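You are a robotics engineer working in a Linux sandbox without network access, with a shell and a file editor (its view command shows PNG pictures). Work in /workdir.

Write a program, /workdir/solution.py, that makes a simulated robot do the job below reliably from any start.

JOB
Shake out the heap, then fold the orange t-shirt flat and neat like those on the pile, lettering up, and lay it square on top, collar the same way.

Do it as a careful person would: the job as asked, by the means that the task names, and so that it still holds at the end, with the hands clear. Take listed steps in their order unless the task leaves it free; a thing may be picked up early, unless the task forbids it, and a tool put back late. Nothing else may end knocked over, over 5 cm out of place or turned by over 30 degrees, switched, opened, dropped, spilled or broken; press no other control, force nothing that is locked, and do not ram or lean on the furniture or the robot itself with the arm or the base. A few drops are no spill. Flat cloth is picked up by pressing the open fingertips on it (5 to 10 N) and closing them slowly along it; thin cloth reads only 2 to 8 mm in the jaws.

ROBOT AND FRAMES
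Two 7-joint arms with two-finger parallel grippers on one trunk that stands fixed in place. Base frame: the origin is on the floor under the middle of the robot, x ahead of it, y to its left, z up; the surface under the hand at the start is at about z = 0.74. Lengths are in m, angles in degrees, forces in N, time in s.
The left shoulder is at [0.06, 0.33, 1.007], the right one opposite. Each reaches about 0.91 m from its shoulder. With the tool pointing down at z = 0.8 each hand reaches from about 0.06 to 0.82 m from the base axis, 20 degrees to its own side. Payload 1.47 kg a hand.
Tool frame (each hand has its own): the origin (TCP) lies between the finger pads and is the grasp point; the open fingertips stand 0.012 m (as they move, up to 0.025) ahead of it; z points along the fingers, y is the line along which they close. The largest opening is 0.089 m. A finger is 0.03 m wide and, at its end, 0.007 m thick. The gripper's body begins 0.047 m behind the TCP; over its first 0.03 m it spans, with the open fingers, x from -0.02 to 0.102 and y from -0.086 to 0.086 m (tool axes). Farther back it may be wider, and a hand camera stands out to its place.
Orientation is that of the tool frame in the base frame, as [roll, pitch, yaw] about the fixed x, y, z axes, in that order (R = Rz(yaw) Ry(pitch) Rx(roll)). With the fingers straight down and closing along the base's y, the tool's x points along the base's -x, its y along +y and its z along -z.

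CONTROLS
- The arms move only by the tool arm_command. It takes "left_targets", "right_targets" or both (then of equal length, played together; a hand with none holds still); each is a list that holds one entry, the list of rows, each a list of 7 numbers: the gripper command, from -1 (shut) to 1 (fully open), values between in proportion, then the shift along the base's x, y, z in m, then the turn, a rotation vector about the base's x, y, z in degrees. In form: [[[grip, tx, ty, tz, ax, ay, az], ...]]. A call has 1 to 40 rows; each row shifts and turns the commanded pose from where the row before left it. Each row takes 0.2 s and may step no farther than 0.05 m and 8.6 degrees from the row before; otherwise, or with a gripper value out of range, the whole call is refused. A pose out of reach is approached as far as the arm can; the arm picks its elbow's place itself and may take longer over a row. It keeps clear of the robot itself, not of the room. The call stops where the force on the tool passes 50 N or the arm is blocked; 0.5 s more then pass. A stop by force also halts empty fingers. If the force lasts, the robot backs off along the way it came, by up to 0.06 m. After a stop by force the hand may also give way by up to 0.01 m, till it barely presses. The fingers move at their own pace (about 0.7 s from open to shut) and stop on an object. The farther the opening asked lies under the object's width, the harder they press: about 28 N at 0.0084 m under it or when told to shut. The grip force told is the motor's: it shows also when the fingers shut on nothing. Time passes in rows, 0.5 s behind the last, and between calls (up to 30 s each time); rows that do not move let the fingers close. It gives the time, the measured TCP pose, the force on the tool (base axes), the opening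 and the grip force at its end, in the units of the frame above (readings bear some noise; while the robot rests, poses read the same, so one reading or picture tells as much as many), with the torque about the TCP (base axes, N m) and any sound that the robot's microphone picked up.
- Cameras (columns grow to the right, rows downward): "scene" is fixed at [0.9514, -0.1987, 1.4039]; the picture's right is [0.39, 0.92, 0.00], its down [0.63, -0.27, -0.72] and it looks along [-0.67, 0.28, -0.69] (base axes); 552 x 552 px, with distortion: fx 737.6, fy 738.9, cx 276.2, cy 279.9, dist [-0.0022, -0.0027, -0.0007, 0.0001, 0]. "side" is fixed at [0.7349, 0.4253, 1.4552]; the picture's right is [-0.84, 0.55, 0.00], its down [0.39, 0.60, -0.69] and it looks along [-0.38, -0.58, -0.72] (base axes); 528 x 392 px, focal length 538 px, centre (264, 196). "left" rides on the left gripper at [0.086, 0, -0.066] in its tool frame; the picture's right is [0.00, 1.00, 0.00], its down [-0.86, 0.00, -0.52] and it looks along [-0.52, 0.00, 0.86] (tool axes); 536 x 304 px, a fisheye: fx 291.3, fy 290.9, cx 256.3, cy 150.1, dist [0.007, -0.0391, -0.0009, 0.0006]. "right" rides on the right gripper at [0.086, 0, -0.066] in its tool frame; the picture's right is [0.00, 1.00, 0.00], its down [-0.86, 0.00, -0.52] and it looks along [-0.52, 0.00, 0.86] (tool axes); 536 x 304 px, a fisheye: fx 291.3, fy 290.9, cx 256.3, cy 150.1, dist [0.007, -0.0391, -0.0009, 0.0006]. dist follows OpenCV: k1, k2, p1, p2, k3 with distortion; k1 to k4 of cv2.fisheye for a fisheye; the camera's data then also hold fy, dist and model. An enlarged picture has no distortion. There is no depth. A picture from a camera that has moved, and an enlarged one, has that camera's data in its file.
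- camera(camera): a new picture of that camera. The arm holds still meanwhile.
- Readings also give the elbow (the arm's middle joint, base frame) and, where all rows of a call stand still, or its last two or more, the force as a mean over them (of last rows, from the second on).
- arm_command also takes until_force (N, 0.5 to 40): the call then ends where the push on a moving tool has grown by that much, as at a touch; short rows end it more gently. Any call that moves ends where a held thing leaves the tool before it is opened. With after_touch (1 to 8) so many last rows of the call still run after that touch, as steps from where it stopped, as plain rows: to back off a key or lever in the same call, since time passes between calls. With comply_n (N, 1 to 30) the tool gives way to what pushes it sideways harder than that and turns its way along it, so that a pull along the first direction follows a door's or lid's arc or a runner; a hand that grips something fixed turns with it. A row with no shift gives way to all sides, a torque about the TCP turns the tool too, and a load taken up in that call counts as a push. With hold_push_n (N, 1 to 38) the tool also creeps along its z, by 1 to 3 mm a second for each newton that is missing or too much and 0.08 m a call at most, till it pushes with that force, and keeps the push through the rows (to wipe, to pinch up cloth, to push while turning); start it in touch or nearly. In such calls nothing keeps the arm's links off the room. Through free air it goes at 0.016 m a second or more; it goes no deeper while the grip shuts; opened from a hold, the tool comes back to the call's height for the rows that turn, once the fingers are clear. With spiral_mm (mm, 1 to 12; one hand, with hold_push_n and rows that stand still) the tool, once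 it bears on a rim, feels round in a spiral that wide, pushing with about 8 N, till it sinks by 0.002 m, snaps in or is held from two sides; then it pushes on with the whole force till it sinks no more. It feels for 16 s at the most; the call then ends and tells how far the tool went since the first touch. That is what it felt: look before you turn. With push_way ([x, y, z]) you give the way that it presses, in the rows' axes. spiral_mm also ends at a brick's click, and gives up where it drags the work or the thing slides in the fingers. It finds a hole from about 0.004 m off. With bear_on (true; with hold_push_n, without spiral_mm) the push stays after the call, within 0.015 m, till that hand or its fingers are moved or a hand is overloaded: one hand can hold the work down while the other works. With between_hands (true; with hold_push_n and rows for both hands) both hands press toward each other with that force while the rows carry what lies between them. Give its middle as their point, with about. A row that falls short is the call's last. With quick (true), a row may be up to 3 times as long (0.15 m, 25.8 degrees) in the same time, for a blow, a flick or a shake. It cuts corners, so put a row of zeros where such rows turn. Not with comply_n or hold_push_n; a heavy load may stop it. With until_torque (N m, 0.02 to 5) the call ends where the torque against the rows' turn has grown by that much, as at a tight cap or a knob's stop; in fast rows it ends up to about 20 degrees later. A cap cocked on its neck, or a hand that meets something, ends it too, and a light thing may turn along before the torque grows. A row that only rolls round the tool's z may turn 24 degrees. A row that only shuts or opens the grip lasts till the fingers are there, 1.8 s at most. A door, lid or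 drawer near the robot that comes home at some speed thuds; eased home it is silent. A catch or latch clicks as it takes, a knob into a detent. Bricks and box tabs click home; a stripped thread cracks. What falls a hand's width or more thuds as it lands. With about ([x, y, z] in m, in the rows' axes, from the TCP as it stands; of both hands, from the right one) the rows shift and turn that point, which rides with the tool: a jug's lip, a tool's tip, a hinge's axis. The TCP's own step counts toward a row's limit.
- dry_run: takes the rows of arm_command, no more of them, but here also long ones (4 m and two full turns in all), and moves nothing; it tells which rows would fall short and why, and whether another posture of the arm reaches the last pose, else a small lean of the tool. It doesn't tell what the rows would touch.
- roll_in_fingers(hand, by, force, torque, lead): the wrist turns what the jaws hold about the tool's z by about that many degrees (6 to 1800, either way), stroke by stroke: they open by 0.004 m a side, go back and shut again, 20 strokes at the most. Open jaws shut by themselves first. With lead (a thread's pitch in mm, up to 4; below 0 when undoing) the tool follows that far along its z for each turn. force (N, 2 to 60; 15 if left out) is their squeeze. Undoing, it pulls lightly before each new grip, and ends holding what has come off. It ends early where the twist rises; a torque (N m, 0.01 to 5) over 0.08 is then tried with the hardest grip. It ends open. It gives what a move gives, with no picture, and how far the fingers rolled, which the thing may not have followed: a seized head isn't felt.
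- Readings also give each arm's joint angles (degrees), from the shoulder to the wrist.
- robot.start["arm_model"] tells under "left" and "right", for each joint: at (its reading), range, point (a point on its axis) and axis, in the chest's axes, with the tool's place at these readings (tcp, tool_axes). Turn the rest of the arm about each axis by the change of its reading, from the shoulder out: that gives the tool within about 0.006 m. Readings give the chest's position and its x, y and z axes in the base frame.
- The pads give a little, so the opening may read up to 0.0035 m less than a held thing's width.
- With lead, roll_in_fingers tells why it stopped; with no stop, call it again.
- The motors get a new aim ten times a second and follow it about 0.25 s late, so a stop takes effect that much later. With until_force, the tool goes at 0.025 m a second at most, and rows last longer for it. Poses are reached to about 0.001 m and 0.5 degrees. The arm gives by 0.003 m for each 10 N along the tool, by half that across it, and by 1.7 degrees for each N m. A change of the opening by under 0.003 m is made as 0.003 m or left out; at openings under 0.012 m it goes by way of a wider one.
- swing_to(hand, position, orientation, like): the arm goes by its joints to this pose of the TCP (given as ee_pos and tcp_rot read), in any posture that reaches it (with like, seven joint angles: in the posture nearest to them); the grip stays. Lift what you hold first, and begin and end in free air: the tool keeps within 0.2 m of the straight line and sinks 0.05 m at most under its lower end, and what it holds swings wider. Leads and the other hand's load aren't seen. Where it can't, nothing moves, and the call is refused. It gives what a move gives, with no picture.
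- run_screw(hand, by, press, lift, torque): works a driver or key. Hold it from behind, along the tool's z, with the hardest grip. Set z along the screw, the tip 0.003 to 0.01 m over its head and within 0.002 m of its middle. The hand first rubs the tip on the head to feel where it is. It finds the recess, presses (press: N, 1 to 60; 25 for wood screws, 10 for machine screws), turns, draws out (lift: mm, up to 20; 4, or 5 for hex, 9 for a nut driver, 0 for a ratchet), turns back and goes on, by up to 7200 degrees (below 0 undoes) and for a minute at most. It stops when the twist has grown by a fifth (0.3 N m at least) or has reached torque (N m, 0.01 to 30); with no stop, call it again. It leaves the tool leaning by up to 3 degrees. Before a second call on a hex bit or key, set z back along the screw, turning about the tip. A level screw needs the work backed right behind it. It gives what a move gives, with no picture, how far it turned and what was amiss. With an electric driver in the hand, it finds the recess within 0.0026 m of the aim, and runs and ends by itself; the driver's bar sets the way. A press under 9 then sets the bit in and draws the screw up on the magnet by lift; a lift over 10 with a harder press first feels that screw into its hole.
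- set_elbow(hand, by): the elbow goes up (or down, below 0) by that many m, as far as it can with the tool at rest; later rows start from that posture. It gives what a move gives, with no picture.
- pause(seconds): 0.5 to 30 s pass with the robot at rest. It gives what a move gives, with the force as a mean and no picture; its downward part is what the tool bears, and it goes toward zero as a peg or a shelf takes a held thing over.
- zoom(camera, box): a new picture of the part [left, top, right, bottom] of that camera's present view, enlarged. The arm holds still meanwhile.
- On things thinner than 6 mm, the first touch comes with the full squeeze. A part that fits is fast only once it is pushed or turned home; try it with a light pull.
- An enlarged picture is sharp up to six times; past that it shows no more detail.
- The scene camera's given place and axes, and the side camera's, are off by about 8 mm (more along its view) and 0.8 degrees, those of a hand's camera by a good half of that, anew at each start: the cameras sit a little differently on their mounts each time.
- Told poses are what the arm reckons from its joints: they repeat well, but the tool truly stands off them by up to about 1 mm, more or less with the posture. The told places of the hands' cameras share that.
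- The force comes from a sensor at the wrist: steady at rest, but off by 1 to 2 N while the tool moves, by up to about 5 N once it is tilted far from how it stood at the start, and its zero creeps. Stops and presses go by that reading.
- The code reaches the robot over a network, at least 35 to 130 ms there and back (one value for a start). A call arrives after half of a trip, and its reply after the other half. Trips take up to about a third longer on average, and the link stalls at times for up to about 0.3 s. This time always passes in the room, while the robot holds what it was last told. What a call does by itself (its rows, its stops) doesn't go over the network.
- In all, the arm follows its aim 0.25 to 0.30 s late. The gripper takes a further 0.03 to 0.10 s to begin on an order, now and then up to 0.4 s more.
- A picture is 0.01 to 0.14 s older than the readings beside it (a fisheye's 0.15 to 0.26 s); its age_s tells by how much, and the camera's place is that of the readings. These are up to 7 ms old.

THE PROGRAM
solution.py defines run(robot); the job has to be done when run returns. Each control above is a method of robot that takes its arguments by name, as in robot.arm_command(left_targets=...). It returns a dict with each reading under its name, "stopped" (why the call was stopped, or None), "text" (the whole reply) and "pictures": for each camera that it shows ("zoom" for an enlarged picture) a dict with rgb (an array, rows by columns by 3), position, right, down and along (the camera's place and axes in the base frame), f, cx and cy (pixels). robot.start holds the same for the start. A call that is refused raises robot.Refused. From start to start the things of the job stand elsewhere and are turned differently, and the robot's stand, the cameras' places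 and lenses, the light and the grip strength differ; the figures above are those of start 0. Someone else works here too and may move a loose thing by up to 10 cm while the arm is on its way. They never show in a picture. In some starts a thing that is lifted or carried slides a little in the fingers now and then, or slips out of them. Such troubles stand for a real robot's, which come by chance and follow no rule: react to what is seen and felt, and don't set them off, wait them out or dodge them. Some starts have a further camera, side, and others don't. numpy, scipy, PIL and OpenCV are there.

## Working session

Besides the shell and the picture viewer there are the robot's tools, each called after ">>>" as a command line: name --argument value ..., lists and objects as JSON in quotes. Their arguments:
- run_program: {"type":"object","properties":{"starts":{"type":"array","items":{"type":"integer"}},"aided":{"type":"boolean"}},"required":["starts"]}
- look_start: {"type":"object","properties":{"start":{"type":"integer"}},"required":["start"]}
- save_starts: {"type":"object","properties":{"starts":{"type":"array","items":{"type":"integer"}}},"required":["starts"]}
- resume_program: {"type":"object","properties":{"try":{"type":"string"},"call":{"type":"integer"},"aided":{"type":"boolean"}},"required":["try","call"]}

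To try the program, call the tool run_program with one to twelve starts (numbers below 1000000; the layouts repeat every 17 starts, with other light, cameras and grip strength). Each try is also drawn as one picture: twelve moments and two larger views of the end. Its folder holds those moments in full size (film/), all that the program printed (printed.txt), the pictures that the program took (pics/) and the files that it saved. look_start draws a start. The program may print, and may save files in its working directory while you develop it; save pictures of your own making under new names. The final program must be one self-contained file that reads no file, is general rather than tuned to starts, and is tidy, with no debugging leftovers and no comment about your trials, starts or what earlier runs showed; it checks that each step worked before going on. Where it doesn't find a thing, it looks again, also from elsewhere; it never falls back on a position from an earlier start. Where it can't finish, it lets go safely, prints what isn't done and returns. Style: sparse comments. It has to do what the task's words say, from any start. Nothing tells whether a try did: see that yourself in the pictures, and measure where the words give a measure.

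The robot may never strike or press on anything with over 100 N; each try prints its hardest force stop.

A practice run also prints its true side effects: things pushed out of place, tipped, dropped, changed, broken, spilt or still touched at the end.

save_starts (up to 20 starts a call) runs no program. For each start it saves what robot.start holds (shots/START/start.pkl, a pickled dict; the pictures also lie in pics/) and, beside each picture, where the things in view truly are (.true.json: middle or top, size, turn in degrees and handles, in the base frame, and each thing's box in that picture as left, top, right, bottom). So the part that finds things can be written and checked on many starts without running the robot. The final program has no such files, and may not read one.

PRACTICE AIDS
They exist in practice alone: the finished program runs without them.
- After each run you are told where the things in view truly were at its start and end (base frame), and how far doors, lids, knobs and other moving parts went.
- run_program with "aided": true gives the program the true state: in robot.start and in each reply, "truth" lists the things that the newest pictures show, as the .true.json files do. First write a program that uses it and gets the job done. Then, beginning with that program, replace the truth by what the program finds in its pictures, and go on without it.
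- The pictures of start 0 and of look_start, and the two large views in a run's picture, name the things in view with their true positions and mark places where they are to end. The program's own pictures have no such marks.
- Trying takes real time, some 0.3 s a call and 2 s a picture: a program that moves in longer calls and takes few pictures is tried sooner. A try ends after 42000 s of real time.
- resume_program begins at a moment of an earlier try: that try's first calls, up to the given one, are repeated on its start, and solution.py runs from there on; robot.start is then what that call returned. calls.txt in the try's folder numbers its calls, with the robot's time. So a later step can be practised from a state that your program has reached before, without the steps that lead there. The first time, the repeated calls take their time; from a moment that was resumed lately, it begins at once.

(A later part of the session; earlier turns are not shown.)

```bash
cd /workdir; cat src/c_job.py
```

```text
WIDTH = 0.208
TIPS = 0.026
PINCH = 0.045
TUCK = 30
LOOK = pose([0.44, 0.0, 1.35], 0, (29, 0), OPEN)
PARK = pose([0.64, -0.30, 1.12], 0, width=OPEN)
MARK = pose([0.52, -0.15, 0.87], -90, (0, 40), OPEN)
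HANG = {"left": np.array([0.66, 0.0]), "right": np.array([0.64, 0.06])}
TRAIL = {"left": np.array([0.40, 0.22]), "right": np.array([0.50, -0.24])}
WATCH = {"left": pose([0.55, 0.24, 1.17], 118, 18 * heading(-62), OPEN), "right": pose([0.56, -0.16, 1.17], -122, 18 * heading(58), OPEN)}
SLACK = 1.0
FULL_HANG = True
BY_EDGES = False


def require(good, complaint):
    if not good:
        raise Trouble(complaint)


def shaken(top, size=0.08):
    low = {h: s - [0, 0, size, 0, 0, 0, 0] for h, s in top.items()}
    return [top, low, low, top, top, low, low, top, top]


class Hold:
    """Both hands on the cloth, placed by the middle between their fingertips and the bearing square to their line."""

    def __init__(self, spots, yaws):
        line = spots["left"] - spots["right"]
        self.middle, self.span, self.ahead = spots["right"] + line / 2, norm(line), bearing(line) - 90
        self.yaws, self.splay = {h: yaws[h] - self.ahead for h in HANDS}, 0

    def leg(self, middle, height, ahead=0.0, lean=0.0, **more):
        for h in HANDS:
            outward = heading(ahead + 90 * SIDE[h])
            s = pose([*middle + outward * self.span / 2, TABLE + height], ahead + self.yaws[h], lean * heading(ahead) - self.splay * outward)
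            s[:3] -= TIPS * rotation(s)[:, 2]
            more[h] = s
        return more

    def carry(self, first, middle, height, ahead=0.0):
        """Lift to a first height, then go to a place, turning on the way."""
        shares = np.linspace(0, 1, int(abs(ahead - self.ahead) / 30) + 2)
        return [self.leg(self.middle + k * (middle - self.middle), first + k * (height - first), self.ahead + k * (ahead - self.ahead), step=0.09) for k in shares]

    def lay(self, end, way, depth, drag, ahead=0.0, base=0.0, tuck=0.0):
        """Let cloth that hangs by depth touch down and trail behind the hands as they travel to the end."""
        back, travel = -way * heading(ahead), depth + drag
        return [self.leg(end + back * far, base + height, ahead, -way * tuck * share, **more) for far, height, share, more in (
            (travel, depth + 0.025, 0.5, {"step": 0.09}), (travel, depth + 0.025, 0.5, {"rows": 3}), (travel - 0.025, depth - 0.005, 0.5, {}),
            (0.06, 0.037, 1, {"step": 0.065}), (0, 0.014, 1, {"step": 0.035}))]


class Job:
    def __init__(self, robot):
        self.robot, self.arms = robot, Arms(robot)
        self.offset, self.folds, self.trailing = np.zeros(2), 0, 1
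        self.pile = self.table = None

    def picture(self):
        pic = self.robot.zoom(camera="left", box=[106, 0, 406, 300])["pictures"]["zoom"]
        return {**pic, "position": np.asarray(pic["position"]) - [*self.offset, 0]}

    def begin(self):
        """Bring the right elbow away from the rack, check the camera, and find the table's edges and the pile."""
        arms = self.arms
        arms.move({"right": pose([0.58, -0.12, arms.pos("right")[2]], 160), "left": pose([0.45, 0.22, 1.15], -130)}, guard=False)
        s = pose([0.58, -0.18, 1.1], 0)
        arms.swing("right", s, arms.chain["right"].solve(np.array([85.0, 50, -85, 85, 55, 85, 0]), s))
        arms.resync()
        for aside in ([0, 0], [0.14, -0.02], [-0.1, -0.02]):
            arms.move({"left": LOOK, "right": MARK + [*aside, 0, 0, 0, 0, 0]})
            offset = camera_offset(self.picture(), arms.pos("right"), arms.rot("right"))
            if offset is not None:
                self.offset = offset
                break
        arms.move({"right": PARK})
        self.table = Table(self.picture())
        self.find_pile()

    def look_at(self, y):
        self.arms.move({"left": LOOK + [0, y, 0, 0, 0, 0, 0], "right": PARK})
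        return self.picture()

    def find_pile(self):
        for y in ([self.pile.frame.origin[1]] if self.pile else []) + [0.36, 0.55, 0.15]:
            try:
                pile = Pile(self.look_at(y), self.table)
                self.pile = pile if pile.whole else Pile(self.look_at(pile.frame.origin[1]), self.table)
                break
            except Trouble:
                if self.arms.last["stopped"]:
                    raise
        else:
            raise Trouble("the pile wasn't found")
        self.lane = self.table.right, self.pile.corners[:, 1].min()
        self.centre = min(np.mean(self.lane), self.lane[0] + 0.275)
        self.free = (self.table.inset > 0.02) & (ndimage.distance_transform_edt(~painted(self.pile.corners)) * CELL > 0.025)

    def survey(self):
        return View(self.look_at(0), self.table, self.pile)

    def tip(self, view, way):
        """The outermost place in a direction where the cloth can be pinched, and its outward bearing."""
        points = GRID[view.cloth & self.free]
        require(len(points) > 50, "no cloth in view")
        return view.inside(points[np.argmax(points @ way)], 0.02)

    def stance(self, h, spot, yaw, lift, opening, tilt=0.0):
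        """The pose with both fingertips at a height over a spot; it tilts about their line as far as the reach needs."""
        out = spot - self.arms.chain[h].shoulder[:2]
        way = heading(yaw) * np.sign(tilt or heading(yaw) @ out or 1)
        tilt = np.radians(next((t for t in np.arange(abs(tilt), 45) if norm(out - 0.27 * np.sin(np.radians(t)) * way) < 0.7), 45))
        ahead = 0.0265 - 1.6 * opening ** 2
        place = spot - way * (ahead * np.sin(tilt) - 0.012 * np.cos(tilt) * min(1, tilt / 0.2))
        return pose([*place, TABLE + ahead * np.cos(tilt) + 0.012 * np.sin(tilt) + lift], yaw, np.degrees(tilt) * way, opening)

    def within_reach(self, h, spot, yaw):
        """A yaw near the wanted one from which the hand can tilt toward a far spot."""
        out = spot - self.arms.chain[h].shoulder[:2]
        off = wrap(yaw - bearing(out), 180)
        return yaw - off + np.clip(off, -40, 40) if norm(out) > 0.7 else yaw

    def pinch(self, spots, yaws, then=(), tilts=None, aside=None):
        """Press the open fingertips on the cloth and close them along it."""
        arms = self.arms
        above, down = ({h: self.stance(h, spots[h], yaws[h], lift, PINCH, tilts[h] if tilts else 0.0) for h in spots} for lift in (0.09, 0.005))
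        legs = [{**above, **(aside or {})}, {**down, "step": 0.045}]
        if "right" in spots:
            arms.mind_elbow([*legs, *then])
        arms.move(*legs, guard=False)
        arms.move({**{h: arms.here(h) for h in spots}, "rows": 2}, {**{h: arms.here(h, width=SHUT) for h in spots}, "rows": 4, "ramp": True}, hold_push_n=7)
        if any(arms.width(h) > 0.018 for h in spots):
            arms.move({h: arms.here(h, width=SHUT) for h in spots}, hold_push_n=7)
        arms.holding |= {h for h in spots if arms.width(h) > 0.0015}
        require(arms.holding >= set(spots), "a pinch missed the cloth")

    def hold_for(self, points):
        """Which hand takes which of two points, closing across their line with its camera outward."""
        spots = dict(zip(HANDS, sorted(points, key=lambda p: -bearing(p))))
        ahead = bearing(spots["left"] - spots["right"]) - 90
        ahead = wrap(ahead)
        yaws = {h: self.within_reach(h, spots[h], np.clip(ahead + 90 * SIDE[h], -140, 140)) for h in HANDS}
        hold = Hold(spots, yaws)
        hold.yaws, hold.ahead = {h: yaws[h] - ahead for h in HANDS}, ahead
        return spots, yaws, hold

    def let_go(self, hands=HANDS):
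        arms = self.arms
        arms.holding -= set(hands)
        back = {h: [0, 0, 0.025] - 0.03 * arms.rot(h)[:, 2] for h in hands}
        arms.move({**{h: arms.here(h, width=0.028) for h in hands}, "rows": 2}, {**{h: arms.here(h, back[h], 0.035) for h in hands}, "rows": 2},
                  {h: arms.here(h, back[h] + [0, 0, 0.07], OPEN) for h in hands}, guard=False)

    def hang_length(self, h):
        """How far the shirt hangs below a hand, as the other hand's camera sees it."""
        pic, top = self.robot.camera(camera=OTHER[h])["pictures"][OTHER[h]], self.arms.pos(h)
        across = heading(bearing(top[:2] - pic["position"][:2]) + 90)
        depth, aside = np.meshgrid(np.arange(0, 0.64, CELL), np.arange(-0.16, 0.16, CELL), indexing="ij")
        cloth = orangeness(lookup(pic, pic["rgb"], top + np.dstack([aside[..., None] * across, -depth]))) > 0.65
        return float(np.clip(depth[largest(ndimage.binary_opening(cloth, iterations=2))].max(initial=0), 0.3, 0.6))

    def take_lowest(self, h):
        """Shake the shirt by one hand, trail its lowest point on the table, and pinch that with the other."""
        arms, other = self.arms, OTHER[h]

        def held(place, height, **more):
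            return {h: pose([*place, TABLE + height], 90 * SIDE[h]), **more}

        hang = held(HANG[h], 0.64)
        arms.move({h: arms.here(h, [0, 0, 0.12])}, {**hang, other: WATCH[other], "step": 0.1}, *shaken(hang), {**hang, "rows": 2})
        length, way = self.hang_length(h), unit(HANG[h] - TRAIL[h])
        arms.move(held(HANG[h], length, step=0.1), held(HANG[h] - 0.13 * way, length - 0.08, step=0.08), held(TRAIL[h], 0.58 * length, step=0.08))
        for height in (0.3 * length, None):
            spot, outward = self.tip(View(self.robot.camera(camera=other)["pictures"][other], self.table, self.pile), way)
            if norm(spot - TRAIL[h]) > 0.22:
                break
            require(height, "the shirt's lowest point lies under the hand")
            arms.move(held(TRAIL[h] - 0.04 * way, height, step=0.06))
        yaw = bearing(way) + np.clip(wrap(outward - bearing(way)), -40, 40)
        self.pinch({other: spot}, {other: self.within_reach(other, spot, yaw)})
        return length

    def untangle(self, view):
        """Pass the shirt from hand to hand by its lowest point until the two hold it stretched from corner to corner."""
        arms = self.arms
        if not arms.holding:
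            require(view.area, "no cloth in view")
            middle = view.points.mean(0)
            spot, outward = self.tip(view, unit(view.points[np.argmax(norm(view.points - middle))] - middle))
            h = "right" if spot[1] < 0.12 else "left"
            self.pinch({h: spot}, {h: self.within_reach(h, spot, wrap(outward, 180))}, aside={OTHER[h]: WATCH["left"] if h == "right" else PARK})
        h, place = min(arms.holding), np.array([0.6, 0.0])
        for turn in range(6):
            length = self.take_lowest(h)
            if turn and length > 0.48:
                hold = Hold({g: arms.pos(g)[:2] for g in HANDS}, {g: arms.at[g][5] for g in HANDS})
                hold.yaws, hold.span = {g: 90 * SIDE[g] for g in HANDS}, max(0.3, length - 0.11)
                arms.move({g: arms.here(g, [0, 0, 0.08]) for g in HANDS}, hold.leg(place, 0.45, step=0.09))
                hold.span = 0.62
                arms.move(hold.leg(place, 0.45), until_force=3.0)
                hold.span = norm(arms.pos("left") - arms.pos("right")) - 0.012
                if hold.span > 0.485:
                    return hold
                hold.span -= 0.1
                arms.move(hold.leg(place, 0.45))
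            arms.holding.discard(h)
            arms.move({h: arms.here(h, width=OPEN), "rows": 2}, {h: arms.here(h, [0, 0.03 * SIDE[h], 0.06])}, guard=False)
            h = OTHER[h]
        raise Trouble("the shirt stays tangled")

    def lay_doubled(self, hold):
        """Lay the stretched shirt down, and find two points that will hang it flat."""
        span = hold.span
        end = np.array([self.table.near + 0.07, max(self.centre, self.table.right + span / 2)])
        legs = shaken(hold.leg(np.array([0.6, end[1]]), 0.45)) + hold.lay(end, -1, 0.33, 0.1)[:-1]
        hold.span -= 0.06
        self.arms.move(*legs, hold.leg(end, 0.05, step=0.04))
        self.let_go()
        view = self.survey()
        doubled = Doubled(view, end)
        require(doubled.miss < 0.018 * SLACK, "the shirt's corners can't be made out")

        def find(uv):
            place = doubled.world(uv)
            if min(norm(uv - p) for p in doubled.held) < 0.01:
                return self.tip(view, np.array([0, np.sign(place[1] - end[1])]))[0]
            if doubled.exposed(uv):
                return view.inside(view.rim_near(place), 0.022)[0]

        for hem, top in ((HEM * [-1, 1], SHOULDER * [-1, 1]), (HEM, SHOULDER), (HEM, SLEEVE * [-1, 1]), (HEM * [-1, 1], SLEEVE)):
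            points = [find(hem), find(top)]
            if all(p is not None and sample(self.free, p) for p in points):
                if hem[0] * top[0] < 0:
                    spots, yaws, hold = self.hold_for(points)
                    self.pinch(spots, yaws)
                    hold.span = 0.5
                    self.arms.move(*hold.carry(0.1, np.array([0.6, 0.0]), 0.45))
                    return hold
                printed = (norm(GRID[view.ink] - doubled.world(LETTERING)) < 0.08).sum() > 60
                face_up = printed == (doubled.flap(LETTERING) == doubled.flap(top))
                return self.spread(points, doubled.world(np.array([0, 0.3]), doubled.flap(top)), face_up)
        raise Trouble("the shirt's corners are covered")

    def spread(self, points, body, face_up):
        """Hang the shirt by the hem and shoulder of one side, shake it, and lay it flat across the lane with its print up."""
        spots, yaws, hold = self.hold_for(points)
        beyond = (body - hold.middle) @ heading(hold.ahead) > 0
        way = -1 if beyond == face_up else 1
        y = self.centre + (-0.015 if spots["left"] is points[1] else 0.015)
        lift = hold.leg(hold.middle, 0.08, hold.ahead)
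        hold.span, place = 0.385, np.array([0.55, y])
        rise = [lift, *hold.carry(0.2, place, 0.48)[1:]]
        end = np.array([0.72 if way > 0 else 0.35, y])
        self.pinch(spots, yaws, rise + hold.lay(end, way, 0.41, 0.08))
        self.folds, self.trailing = 0, -way
        self.arms.move(*rise)
        hold.span = 0.46
        self.arms.move(hold.leg(place, 0.48), until_force=2.5)
        hold.span = norm(self.arms.pos("left") - self.arms.pos("right")) - 0.012
        self.arms.move(*shaken(hold.leg(place, 0.5)), *hold.lay(end, way, 0.41, 0.08))
        self.let_go()

    def spread_again(self, view):
        """From a shirt that lies roughly open, hang it by its clearer side; False if neither is clear."""
        frame, overlap = view.place(OUTLINE)
        options = []
        for side in (1, -1):
            corner = unit(frame.world(HEM * [side, 1]) - frame.world([side * 0.1, 0.075]))
            near = view.points[norm(view.points - frame.world(HEM * [side, 1])) < 0.07]
            if len(near):
                found = [near[np.argmax(near @ corner)], view.rim_near(frame.world(SHOULDER * [side, 1]))]
                points = [view.inside(found[0], 0.028)[0], view.inside(found[1], 0.02)[0]]
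                miss = norm(found - frame.world([HEM * [side, 1], SHOULDER * [side, 1]])).sum()
                if sample(self.free, points).all():
                    options.append((miss + 0.06 * (1 - view.share(frame.world(HALF[1:5] * [side, 1]))), points))
        if overlap < 0.6 or not options or min(miss for miss, _ in options) > 0.09:
            return False
        self.spread(min(options, key=lambda o: o[0])[1], frame.world([0, 0.24]), view.lettering(frame) is not None)
        return True

    def fold_line(self, view):
        """The two ends of the next side fold, if the shirt lies fit for it."""
        outline, clipped = OUTLINE, OUTLINE.copy()
        if self.folds:
            clipped[:, 0] = np.minimum(clipped[:, 0], WIDTH / 2)
            frame = max((view.place(clipped * [s, 1]) for s in (1, -1)), key=lambda fit: fit[1])[0]
        else:
            frame = view.place(outline)[0]
        side = 1 if frame.axes[0, 0] * self.trailing > 0 else -1
        middle, (edge, stray) = view.lettering(frame), view.edge(frame, side, 0.22)
        require(middle is not None, "the print isn't up")
        require(abs(frame.axes[0, 0]) > 0.9, "the shirt lies askew")
        require(stray < 0.008 * SLACK and view.share(frame.world(HALF[1:5] * [side, 1])) > 0.5 / SLACK, "the side isn't spread out")
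        hem, top = edge(0.03) - side * (HEM[0] - WIDTH / 2), middle[0] + side * WIDTH / 2
        if self.folds:
            first, stray = view.edge(frame, -side, 0.41)
            require(stray < 0.008 * SLACK and abs(first(0.03) + side * WIDTH - hem) < 0.025 * SLACK
                    and abs(first(0.43) + side * WIDTH - top) < 0.02 * SLACK, "the first fold isn't straight")
            hem, top = first(np.array([0.03, 0.43])) + side * WIDTH
        a, b = frame.world([[hem, 0.03], [top, 0.43]])
        ends = view.end((a + b) / 2, a - b), view.end((a + b) / 2, b - a)
        require(abs(norm(ends[0] - ends[1]) - 0.456) < 0.025 * SLACK and abs(hem - top) < 0.03 * SLACK, "the shirt isn't smooth")
        up = unit(b - a)
        points = [ends[0] + 0.024 * up, ends[1] - 0.024 * up]
        for _ in range(8):
            points = [p if sample(self.free, p) else p + 0.004 * s * up for p, s in zip(points, (1, -1))]
        require(sample(self.free, points).all(), "the shirt lies over an edge")
        return points

    def fold_side(self, points):
        """Lift the shirt along a fold line and lay it down again so that the side and sleeve end up beneath."""
        spots, yaws, hold = self.hold_for(points)
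        way, ahead = self.trailing, hold.ahead
        if self.folds or not FULL_HANG:
            legs = [hold.leg(hold.middle - way * 0.015 * heading(ahead), 0.04, ahead), *hold.lay(hold.middle, way, 0.16, 0.015, ahead, tuck=TUCK)]
        else:
            end = np.array([0.535 + 0.105 * way, self.centre + (-0.01 if spots["left"] is points[1] else 0.01)])
            legs = [hold.leg(hold.middle - way * 0.015 * heading(ahead), 0.04, ahead), *hold.lay(end, way, 0.365, 0.06, tuck=TUCK)]
        self.pinch(spots, yaws, legs)
        self.folds, self.trailing = self.folds + 1, -way
        self.arms.move(*legs)
        self.let_go()

    def middle_line(self, view):
        """The frame of the folded strip at its middle, and its width there, if it lies fit to be folded in half."""
        frame = view.place(np.clip(OUTLINE, [-WIDTH / 2, 0], [WIDTH / 2, 1]))[0]
        middle = view.lettering(frame)
        (right, a), (left, b) = (view.edge(frame, side, 0.41) for side in (1, -1))
        require(middle is not None and abs((right + left)(0.37) / 2 - middle[0]) < 0.018 * SLACK, "the print isn't in the middle")
        require(max(a, b) < 0.008 * SLACK and (abs((right - left)([0.03, 0.43]) - WIDTH) < 0.02 * SLACK).all(), "the sides aren't straight")
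        a, b = frame.world([[(right + left)(v) / 2, v] for v in (0, 0.48)])
        frame = Frame(a, bearing(b - a))
        u, v = frame.local(view.points).T
        hem, top = np.percentile(v, [0.5, 99.7])
        require(abs(top - hem - 0.47) < 0.025 * SLACK and abs(u).max() < WIDTH / 2 + 0.022 * SLACK, "something sticks out")
        return Frame(frame.world([0, (hem + top) / 2 - 0.006]), frame.angle), (right - left)(0.24)

    def stack(self, frame, width):
        """Lift the strip by its middle, so that it hangs folded in half, and lay it on the pile."""
        self.find_pile()
        inset = 0.008 if BY_EDGES else 0.015
        spots = {h: frame.world([-SIDE[h] * (width / 2 - inset), 0]) for h in HANDS}
        ahead = wrap(frame.angle)
        yaws = {h: ahead if BY_EDGES else ahead - 90 * np.sign(ahead) for h in HANDS}
        hold = Hold(spots, yaws)
        hold.ahead, hold.yaws = ahead, {h: yaws[h] - ahead for h in HANDS}
        hold.splay = 0 if BY_EDGES else 14
        tilts = {h: -hold.splay * np.sign(heading(yaws[h]) @ heading(ahead + 90 * SIDE[h])) for h in HANDS}
        pile = self.pile.frame
        end = pile.world([0, -0.122 + 0.012])
        legs = hold.lay(end, -1, 0.225, 0.035, pile.angle, PILE_TOP - TABLE)
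        legs = hold.carry(0.28, pile.world([0.03, 0.06]), 0.31, pile.angle) + legs
        self.pinch(spots, yaws, legs, tilts)
        self.folds = 0
        self.arms.move(*legs)
        self.let_go()
        self.look_at(pile.origin[1])
        return True

    def advance(self):
        """Take the next step that the shirt's state calls for; True once it lies on the pile."""
        view = None
        if not self.arms.holding:
            view = self.survey()
            try:
                plan = self.middle_line(view) if self.folds == 2 else self.fold_line(view) if view.area > 0.09 else None
            except Trouble:
                plan = None
            if plan is not None:
                return self.stack(*plan) if self.folds == 2 else self.fold_side(plan)
            if view.area > 0.1 and self.folds < 2 and self.spread_again(view):
                return False
        self.folds = 0
        hold = self.untangle(view)
        for _ in range(2):
            hold = hold and self.lay_doubled(hold)
        return False

    def recover(self):
        """After trouble, keep at most one hand on the cloth, and only if the shirt is off the table already."""
        arms = self.arms
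        arms.last = self.robot.pause(seconds=0.8)
        arms.resync()
        keep = [h for h in HANDS if h in arms.holding and arms.width(h) > 0.0015 and arms.pos(h)[2] > TABLE + 0.12][:1]
        self.let_go([h for h in HANDS if h not in keep])


def run(robot):
    job = Job(robot)
    job.begin()
    for _ in range(14):
        try:
            if job.advance():
                print("The shirt lies folded on the pile.")
                return
        except Trouble as trouble:
            job.recover()
```

```bash
cd /workdir; cat src/z_dev.py; cat src/y_ghost.py; cat src/v_ghost.py; cat dev/mock2.py; cat dev/build.sh; cat dev/mock.py; cat dev/vis.py; cat dev/sheet.py
```

```text
import os, pickle, time, traceback, functools
_N = int(os.getcwd().split("start")[-1]) if "_start" in os.getcwd() else int(os.environ.get("N", 0))
_LOG = open("log.txt", "w") if "_start" in os.getcwd() else __import__("sys").stdout
_CALLS, _DUMP = [], []
LIMIT = 235


class Enough(BaseException):
    pass


def say(*a):
    print(*a, file=_LOG, flush=True)


def short(v):
    if isinstance(v, np.ndarray):
        return np.round(v, 3).tolist() if v.size < 9 else "array"
    if isinstance(v, (float, np.floating)):
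        return round(float(v), 3)
        return {k: short(x) for k, x in v.items()} if "rgb" not in v else "pic"
    if isinstance(v, (list, tuple)):
        return [short(x) for x in v] if len(v) < 5 else "list"
    if isinstance(v, Frame):
        return "Frame", short(v.origin), short(float(v.angle))
    if isinstance(v, Hold):
        return "Hold", short(v.span)
    if isinstance(v, View):
        return "View", short(v.area), int(v.ink.sum())
    if isinstance(v, np.poly1d):
        return short(v.coeffs)
    return v


class Spy:
    def __init__(self, robot):
        self.r, self.start, self.Refused, self.clock, self.job = robot, robot.start, robot.Refused, 0, None
        self.first = robot.start.get("clock", 0)

    def __getattr__(self, name):
        def call(**k):
            if self.clock - self.first > LIMIT:
                raise Enough
            r = getattr(self.r, name)(**k)
            self.clock = r.get("clock", self.clock)
            _CALLS.append((name, k, {a: b for a, b in r.items() if a != "pictures"}))
            n = len(next((v[0] for a, v in k.items() if a.endswith("targets")), []))
            head = "[%d t=%.1f] %s" % (len(_CALLS), self.clock, name)
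            if name in ("camera", "zoom"):
                t = [u for u in r.get("truth", []) if u["name"] == "orange t-shirt"]
                say(head, k.get("camera"), [(u.get("own_corners"), u.get("neck"), u.get("lies_open")) for u in t])
                _DUMP.append((len(_CALLS), name, k, r["pictures"], r.get("truth")))
            else:
                say(head, n, {a: b for a, b in k.items() if not a.endswith("targets") and a not in ("position", "orientation", "like", "quick")}, "STOP " + r["stopped"][:130] if r.get("stopped") else "")
                if "left_ee_pos" in r:
                    for h in HANDS:
                        say("    %s p=%s w=%.4f f=%s q=%s" % (h[0], short(np.array(r[h + "_ee_pos"])), r[h + "_width"], r[h + "_wrist_force"], [round(v) for v in r[h + "_joint angles"]]),
                            "room %.3f" % self.job.arms.chain[h].room(np.array(r[h + "_joint angles"])) if h == "right" and self.job else "")
                for line in r["text"].splitlines():
                    if not line.startswith(("left_", "right_", "clock", "chest", "left joints", "right joints", "hardest", "stops so", "stopped")):
                        say("    !", line[:260])
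            return r
        return call


def traced(cls, *names):
    for name in names:
        def wrap_(f, name=name):
            @functools.wraps(f)
            def g(self, *a, **k):
                if cls is Job:
                    say(">", name, *[short(x) for x in a[:2 if name == "pinch" else 3]])
                try:
                    out = f(self, *a, **k)
                except Trouble as t:
                    if not getattr(t, "told", 0):
                        say("TROUBLE in", name, ":", t)
                    t.told = 1
                    raise
                if name == "__init__":
                    say("  =", cls.__name__, {a: short(b) for a, b in vars(self).items() if not isinstance(b, np.ndarray) or b.size < 9})
                elif out is not None:
                    say("  =", name, short(out))
                return out
            return g
        setattr(cls, name, wrap_(getattr(cls, name)))


traced(Job, *[n for n in "begin find_pile pinch take_lowest untangle lay_doubled spread spread_again fold_line fold_side middle_line stack recover check_stack restack".split() if hasattr(Job, n)])
traced(View, "place", "lettering", "edge", "share")
for _c in (Table, Pile, Doubled):
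    traced(_c, "__init__")
_offset, _run, _init = camera_offset, run, Job.__init__


def camera_offset(*a):
    out = _offset(*a)
    say("  = offset", None if out is None else np.round(out, 4))
    return out


def _job_init(self, robot):
    _init(self, robot)
    robot.job = self


Job.__init__ = _job_init


def variant():
    pass


def run(robot):
    variant()
    spy = Spy(robot)
    try:
        _run(spy)
    except Enough:
        say("TIME UP")
    except Exception:
        say(traceback.format_exc())
        print("CRASH")
    if "_start" in os.getcwd():
        pickle.dump((_CALLS, _DUMP, {k: v for k, v in robot.start.items() if k != "pictures"}), open("dump.pkl", "wb"))


def ghost():
    """Carry the heap away, then go through the motions over the bare table."""
    def fake(polys, ink=None):
        v = View.__new__(View)
        v.seen = np.ones(SHAPE, bool)
        v.cloth = np.any([painted(p) for p in polys], 0)
        v.ink = painted(ink) & ((np.indices(SHAPE)[0] % 4) == 0) if ink is not None else ~v.seen
        v.points = GRID[v.cloth]
        v.area = len(v.points) * CELL ** 2
        return v

    def flat(job, x, collar, lo=-1, hi=1, up=True):
        f = Frame([x, job.centre - 0.24 * collar], 90 * collar + 3)
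        o = OUTLINE.copy()
        o[:, 0] = np.clip(o[:, 0] * collar, lo, hi) * collar
        return fake([f.world(o)], f.world(rectangle(0.15, 0.07) + LETTERING) if up else None)

    def go(robot):
        job = Job(robot)
        job.begin()
        view = job.survey()
        spot, outward = job.tip(view, np.array([0, -1.0]))
        job.pinch({"right": spot}, {"right": wrap(outward, 180)})
        a = job.arms
        a.move({"right": a.here("right", [0, 0, 0.3])}, {"right": pose([0.9, -0.15, 1.1], 0)})
        a.holding.clear()
        a.move({"right": a.here("right", [0, 0, -0.1])}, {"right": a.here("right", [0, 0, -0.1], OPEN), "rows": 3}, {"right": PARK})
        Arms.width = lambda self, h: 0.004
        collar, up = (1, -1)[_N % 2], _N // 2 % 2 == 0
        Job.hang_length = lambda self, h, it=iter([0.36, 0.46, 0.58, 0.58] if up else [0.4, 0.58, 0.58]): next(it)
        tip = Job.tip
        Job.tip = lambda self, view, way: (np.array([0.62, 0.03]), bearing(way))
        move = Arms.move
        Arms.move = lambda self, *legs, **o: move(self, *[{h: leg[h] - [0, SIDE[h] * (0.035 if abs(leg["left"][1] - leg["right"][1]) > 0.5 else 0.02), 0, 0, 0, 0, 0] for h in HANDS} for leg in legs]) if "until_force" in o else move(self, *legs, **o)
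        hold = job.untangle(view)
        Job.tip = tip
        look = job.look_at

        def diagonal():
            look(0)
            line = Frame((HEM * [-1, 1] + SLEEVE) / 2, bearing(SLEEVE - HEM * [-1, 1]) + 90)
            middle = np.array([job.table.near + 0.07, max(job.centre, job.table.right + 0.27)])
            p, ink = line.local(densely(OUTLINE)), line.local(rectangle(0.15, 0.07) + LETTERING)
            to = lambda p, s: middle + np.c_[np.maximum(s * p[:, 1], 0) - 0.01, collar * p[:, 0] * 0.95]
            return fake([to(p, 1), to(p, -1)], to(ink, 1) if up else None)
        job.survey = diagonal
        job.lay_doubled(hold)
        t = job.trailing
        x = 0.35 + 0.14 if t > 0 else 0.72 - 0.14
        views = [lambda: flat(job, x, collar), lambda: flat(job, 0.535 if FULL_HANG else x, collar, *((-1, 0.104) if t > 0 else (-0.104, 1))), lambda: flat(job, 0.535 if FULL_HANG else x, collar, -0.104, 0.104)]
        job.survey = lambda: (look(0), views.pop(0)())[1]
        for _ in range(3):
            job.advance()
    return go


_run = ghost()


def variant():
    global BY_EDGES, FULL_HANG
    BY_EDGES, FULL_HANG = _N % 3 == 0, _N % 5 != 0
"""Kinematic stand-in: checks row limits, reach, elbow room and joint speeds."""
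import pickle, sys, json, glob, os, numpy as np
sys.path.insert(0,'/workdir/dev')
from kin import *; import vis
class Refused(Exception): pass
class Mock:
    Refused=Refused
    def __init__(s,n):
        s.n=n; s.start=pickle.load(open(f'/workdir/shots/{n}/start.pkl','rb'))
        s.q={h:np.radians(s.start[h+'_joint angles']) for h in K}; s.w={h:0.089 for h in K}; s.t=0
    def reply(s,notes=()):
        r={'stopped':None,'clock':s.t,'text':'\n'.join(notes),'pictures':{}}
        for h in K:
            x,R,P,A=K[h].fk(s.q[h])
            r.update({h+'_ee_pos':x.round(4).tolist(),h+'_tcp_rot':Rot.from_matrix(R).as_euler('xyz',degrees=True).tolist(),h+'_width':s.w[h],h+'_wrist_force':[0,0,0],h+'_joint angles':np.degrees(s.q[h]).tolist()})
        return r
    def arm_command(s,quick=False,**k):
        notes=[]; R_={h:np.array(k[h+'_targets'][0]) for h in K if h+'_targets' in k}; st={h:K[h].fk(s.q[h])[:2] for h in R_}; m=3 if quick else 1
        n=len(next(iter(R_.values()))); assert n<=40; worst={}
        for i in range(n):
            for h in R_:
                r=R_[h][i]; p,R=st[h]; q0=s.q[h]
                assert abs(r[0])<=1 and np.linalg.norm(r[1:4])<=0.05*m and np.linalg.norm(r[4:])<=8.6*m,(h,i,r)
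                for j in range(4):
                    p=p+r[1:4]/4; R=Rot.from_rotvec(r[4:]/4,degrees=True).as_matrix()@R
                    s.q[h],e=K[h].ik(p,R,s.q[h])
                st[h]=p,R; s.w[h]=max(0.004,(r[0]+1)*0.0445)
                if abs(s.q[h]-q0)[:4].max()>np.radians(24) or abs(s.q[h]-q0).max()>np.radians(36): worst[h+'f']=f'{h} row {i} fast joint {np.degrees(s.q[h]-q0).round()}'
                if e>2e-3: worst[h+'s']=f'{h} row {i} short {e:.3f} at {p.round(2)}'
                if (np.minimum(s.q[h]-K[h].rng[:,0],K[h].rng[:,1]-s.q[h])<0.02).any(): worst[h+'l']=f'{h} row {i} at limit {np.degrees(s.q[h]).round()}'
            x,R,P,A=K['right'].fk(s.q['right']); hs=P[3]-0.12*A[3]
            if s.t>3 and (hs[1]<-0.42 or s.q['right'][1]<np.radians(21) or np.linalg.norm(P[3,:2]-[-0.09,0])<0.10): worst['h']=f'ELBOW row {i} {hs.round(2)} {P[3].round(2)} {np.degrees(s.q["right"]).round()}'
        s.t+=0.2*n+0.6
        return s.reply(worst.values())
    def swing_to(s,hand,position,orientation,like):
        s.q[hand],e=K[hand].ik(np.array(position),Rot.from_euler('xyz',orientation,degrees=True).as_matrix(),np.radians(like)); s.t+=1.5
        return s.reply()
    def pause(s,seconds): s.t+=seconds; return s.reply()
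    def camera(s,camera): return {'pictures':{camera:s.start['pictures'][camera]}}
    def zoom(s,camera,box):
        if K['left'].fk(s.q['left'])[0][1]>0.1: return {'pictures':{'zoom':s.start['pictures']['left']}}
        return {'pictures':{'zoom':vis.load('/workdir/runs/004_start%d/pics/006_zoom'%(9 if s.n in (6,7,8,9,11,14) else 0))}}
if __name__=='__main__':
    os.environ['N']=sys.argv[1]; sys.path.insert(0,'/workdir'); import solution,time
    t=time.time(); solution.run(Mock(int(sys.argv[1]))); print('cpu',time.time()-t)
#!/bin/bash
cd /workdir/src; cat a_arms.py b_eyes.py c_job.py "$@" > ../solution.py
"""Kinematic stand-in for the robot: checks row limits and reach, gives pictures of an orange patch."""
import pickle, sys, json, glob, os, numpy as np
sys.path.insert(0,'/workdir/dev')
from kin import *
class Refused(Exception): pass
class Mock:
    Refused=Refused
    def __init__(s,n):
        s.start=pickle.load(open(f'/workdir/shots/{n}/start.pkl','rb'))
        s.start['truth']=json.load(open(f'/workdir/shots/{n}/pics/000_left.true.json'))['things']
        s.q={h:np.radians(s.start[h+'_joint angles']) for h in K}; s.w={h:0.089 for h in K}; s.t=0
        s.first=s.housing(); s.worst=0
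    def housing(s):
        x,R,P,A=K['right'].fk(s.q['right']); return (P[3]-0.12*A[3])
    def reply(s,notes=()):
        r={'stopped':None,'clock':s.t,'text':'\n'.join(notes),'truth':s.start['truth'],'pictures':{}}
        for h in K:
            x,R,P,A=K[h].fk(s.q[h])
            r.update({h+'_ee_pos':x.round(4).tolist(),h+'_tcp_rot':Rot.from_matrix(R).as_euler('xyz',degrees=True).tolist(),h+'_width':s.w[h],h+'_wrist_force':[0,0,0],h+'_elbow':P[3].round(3).tolist(),h+'_joint angles':np.degrees(s.q[h]).tolist()})
        return r
    def arm_command(s,quick=False,**k):
        notes=[]; tcp={}
        for h in K:
            if h+'_targets' not in k: continue
            rows=np.array(k[h+'_targets'][0]); p,R,_,_=K[h].fk(s.q[h]); m=3 if quick else 1
            assert len(rows)<=40
            if 'until_force' in k: rows=rows[:1]
            for i,r in enumerate(rows):
                assert abs(r[0])<=1 and np.linalg.norm(r[1:4])<=0.05*m and np.linalg.norm(r[4:])<=8.6*m,(h,i,r)
                for j in range(4):
                    p=p+r[1:4]/4; R=Rot.from_rotvec(r[4:]/4,degrees=True).as_matrix()@R
                    q0=s.q[h]; s.q[h],e=K[h].ik(p,R,s.q[h])
                    if abs(s.q[h]-q0).max()>np.radians(14): notes.append(f'{h} row {i} fast joint {np.degrees(s.q[h]-q0).round()}')
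                if e>2e-3: notes.append(f'{h} row {i} short {e:.3f}')
                if h=='right' and s.housing()[1]<-0.448: notes.append(f'HOUSING row {i} {s.housing().round(3)} (start {s.first.round(3)})')
                if (np.minimum(s.q[h]-K[h].rng[:,0],K[h].rng[:,1]-s.q[h])<0.02).any(): notes.append(f'{h} row {i} at limit {np.degrees(s.q[h]).round()}')
                s.w[h]=max(0.004,(r[0]+1)*0.0445)
        s.t+=0.2*len(rows)+0.6
        return s.reply(notes)
    def swing_to(s,hand,position,orientation,like):
        q0=s.q[hand]; q1,e=K[hand].ik(np.array(position),Rot.from_euler('xyz',orientation,degrees=True).as_matrix(),np.radians(like)); s.t+=1.5
        notes=[]
        for k in np.linspace(0,1,8):
            s.q[hand]=q0+(q1-q0)*k
            if s.housing()[1]<-0.448: notes.append(f'HOUSING swing {k:.1f} {s.housing().round(3)}')
        return s.reply(notes)
    def camera(s,camera):
        s.t+=0.1
        return {'pictures':{camera:s.start['pictures'][camera]},'truth':s.start['truth']}
    def zoom(s,camera,box):
        s.t+=0.1
        return {'pictures':{'zoom':s.start['pictures'][camera]},'truth':s.start['truth']}
if __name__=='__main__':
    sys.path.insert(0,'/workdir'); import solution; os.environ['N']=sys.argv[1]; m=Mock(int(sys.argv[1]))
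    if len(sys.argv)>2: exec(open(sys.argv[2]).read())
    solution.run(m)
import json, cv2, numpy as np
def load(path):
    p=json.load(open(path+'.json'))
    for k in ('position','right','down','along','dist'):
        if k in p: p[k]=np.array(p[k],float)
    p['rgb']=cv2.imread(path+'.png')[...,::-1].copy()
    return p
def project(pic, pts):
    d=np.asarray(pts,float)-pic['position']
    x,y,z=d@pic['right'],d@pic['down'],d@pic['along']
    k=pic.get('dist')
    if pic.get('model')=='fisheye':
        r=np.hypot(x,y)+1e-12
        t=np.arctan2(r,z)
        s=t*(1+k[0]*t**2+k[1]*t**4+k[2]*t**6+k[3]*t**8)/r
        u,v=x*s,y*s
        bad=t>1.3
    else:
        bad=z<1e-3
        z=np.maximum(z,1e-3)
        u,v=x/z,y/z
        if k is not None:
            r2=np.minimum(u*u+v*v,1.0)
            s=1+k[0]*r2+k[1]*r2**2+k[4]*r2**3
            u,v=u*s+2*k[2]*u*v+k[3]*(r2+2*u*u), v*s+k[2]*(r2+2*v*v)+2*k[3]*u*v
    return np.stack([np.where(bad,-1e4,pic['f']*u+pic['cx']),np.where(bad,-1e4,pic.get('fy',pic['f'])*v+pic['cy'])],-1)
def ortho(pic,z=0.74,x0=0.15,x1=1.15,y0=-0.5,y1=1.0,res=0.002):
    xs=np.arange(x0,x1,res); ys=np.arange(y0,y1,res)
    X,Y=np.meshgrid(xs,ys,indexing='ij')
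    uv=project(pic,np.stack([X,Y,np.full_like(X,z)],-1)).astype(np.float32)
    return cv2.remap(pic['rgb'],uv[...,0],uv[...,1],cv2.INTER_LINEAR)
def grid(im,x0=0.15,y0=-0.5,res=0.002,step=0.1):
    im=im.copy()
    for x in np.arange(np.ceil(x0/step)*step,x0+im.shape[0]*res,step):
        r=int(round((x-x0)/res)); im[r:r+1,::3]=255; cv2.putText(im,'%.1f'%x,(0,r),0,0.4,(255,255,0))
    for y in np.arange(np.ceil(y0/step)*step,y0+im.shape[1]*res,step):
        c=int(round((y-y0)/res)); im[::3,c:c+1]=255; cv2.putText(im,'%.1f'%y,(c,12),0,0.4,(255,255,0))
    return im
def save(name,im): cv2.imwrite('/workdir/v/'+name+'.png',np.ascontiguousarray(im[...,::-1]) if im.ndim==3 else im)
def tile(ims,n):
    h=max(i.shape[0] for i in ims); w=max(i.shape[1] for i in ims)
    out=np.zeros((h*((len(ims)+n-1)//n),w*n,3),np.uint8)
    for k,i in enumerate(ims):
        if i.ndim==2: i=np.dstack([i]*3)
        out[k//n*h:k//n*h+i.shape[0],k%n*w:k%n*w+i.shape[1]]=i
    return out
def ray(pic,uv):
    uv=np.asarray(uv,float)
    x=(uv[...,0]-pic['cx'])/pic['f']; y=(uv[...,1]-pic['cy'])/pic.get('fy',pic['f'])
    if pic.get('model')=='fisheye':
        k=pic['dist']; r=np.hypot(x,y)+1e-12; t=r.copy()
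        for _ in range(8): t=r/(1+k[0]*t**2+k[1]*t**4+k[2]*t**6+k[3]*t**8)
        x,y,z=x*np.sin(t)/r,y*np.sin(t)/r,np.cos(t)
    else: z=np.ones_like(x)
    d=x[...,None]*pic['right']+y[...,None]*pic['down']+z[...,None]*pic['along']
    return d/np.linalg.norm(d,axis=-1,keepdims=True)
def onz(pic,uv,z):
    d=ray(pic,uv); return pic['position']+d*((z-pic['position'][2])/d[...,2])[...,None]
import sys,glob,os
sys.path.insert(0,'/workdir/dev')
from vis import *
def sheet(paths,n=4,w=380,name='t'):
    ims=[]
    for p in paths:
        im=cv2.imread(p)[...,::-1]
        s=w/im.shape[1]; im=cv2.resize(im,None,fx=s,fy=s,interpolation=cv2.INTER_AREA).copy()
        cv2.putText(im,p.split('/')[-3].replace('start','s')+' '+os.path.basename(p)[:-4],(3,14),0,0.45,(0,255,255),1)
        ims.append(im)
    save(name,tile(ims,n))
if __name__=='__main__':
    n,w=int(sys.argv[1]),int(sys.argv[2]); sheet(sys.argv[3:],n,w)
```

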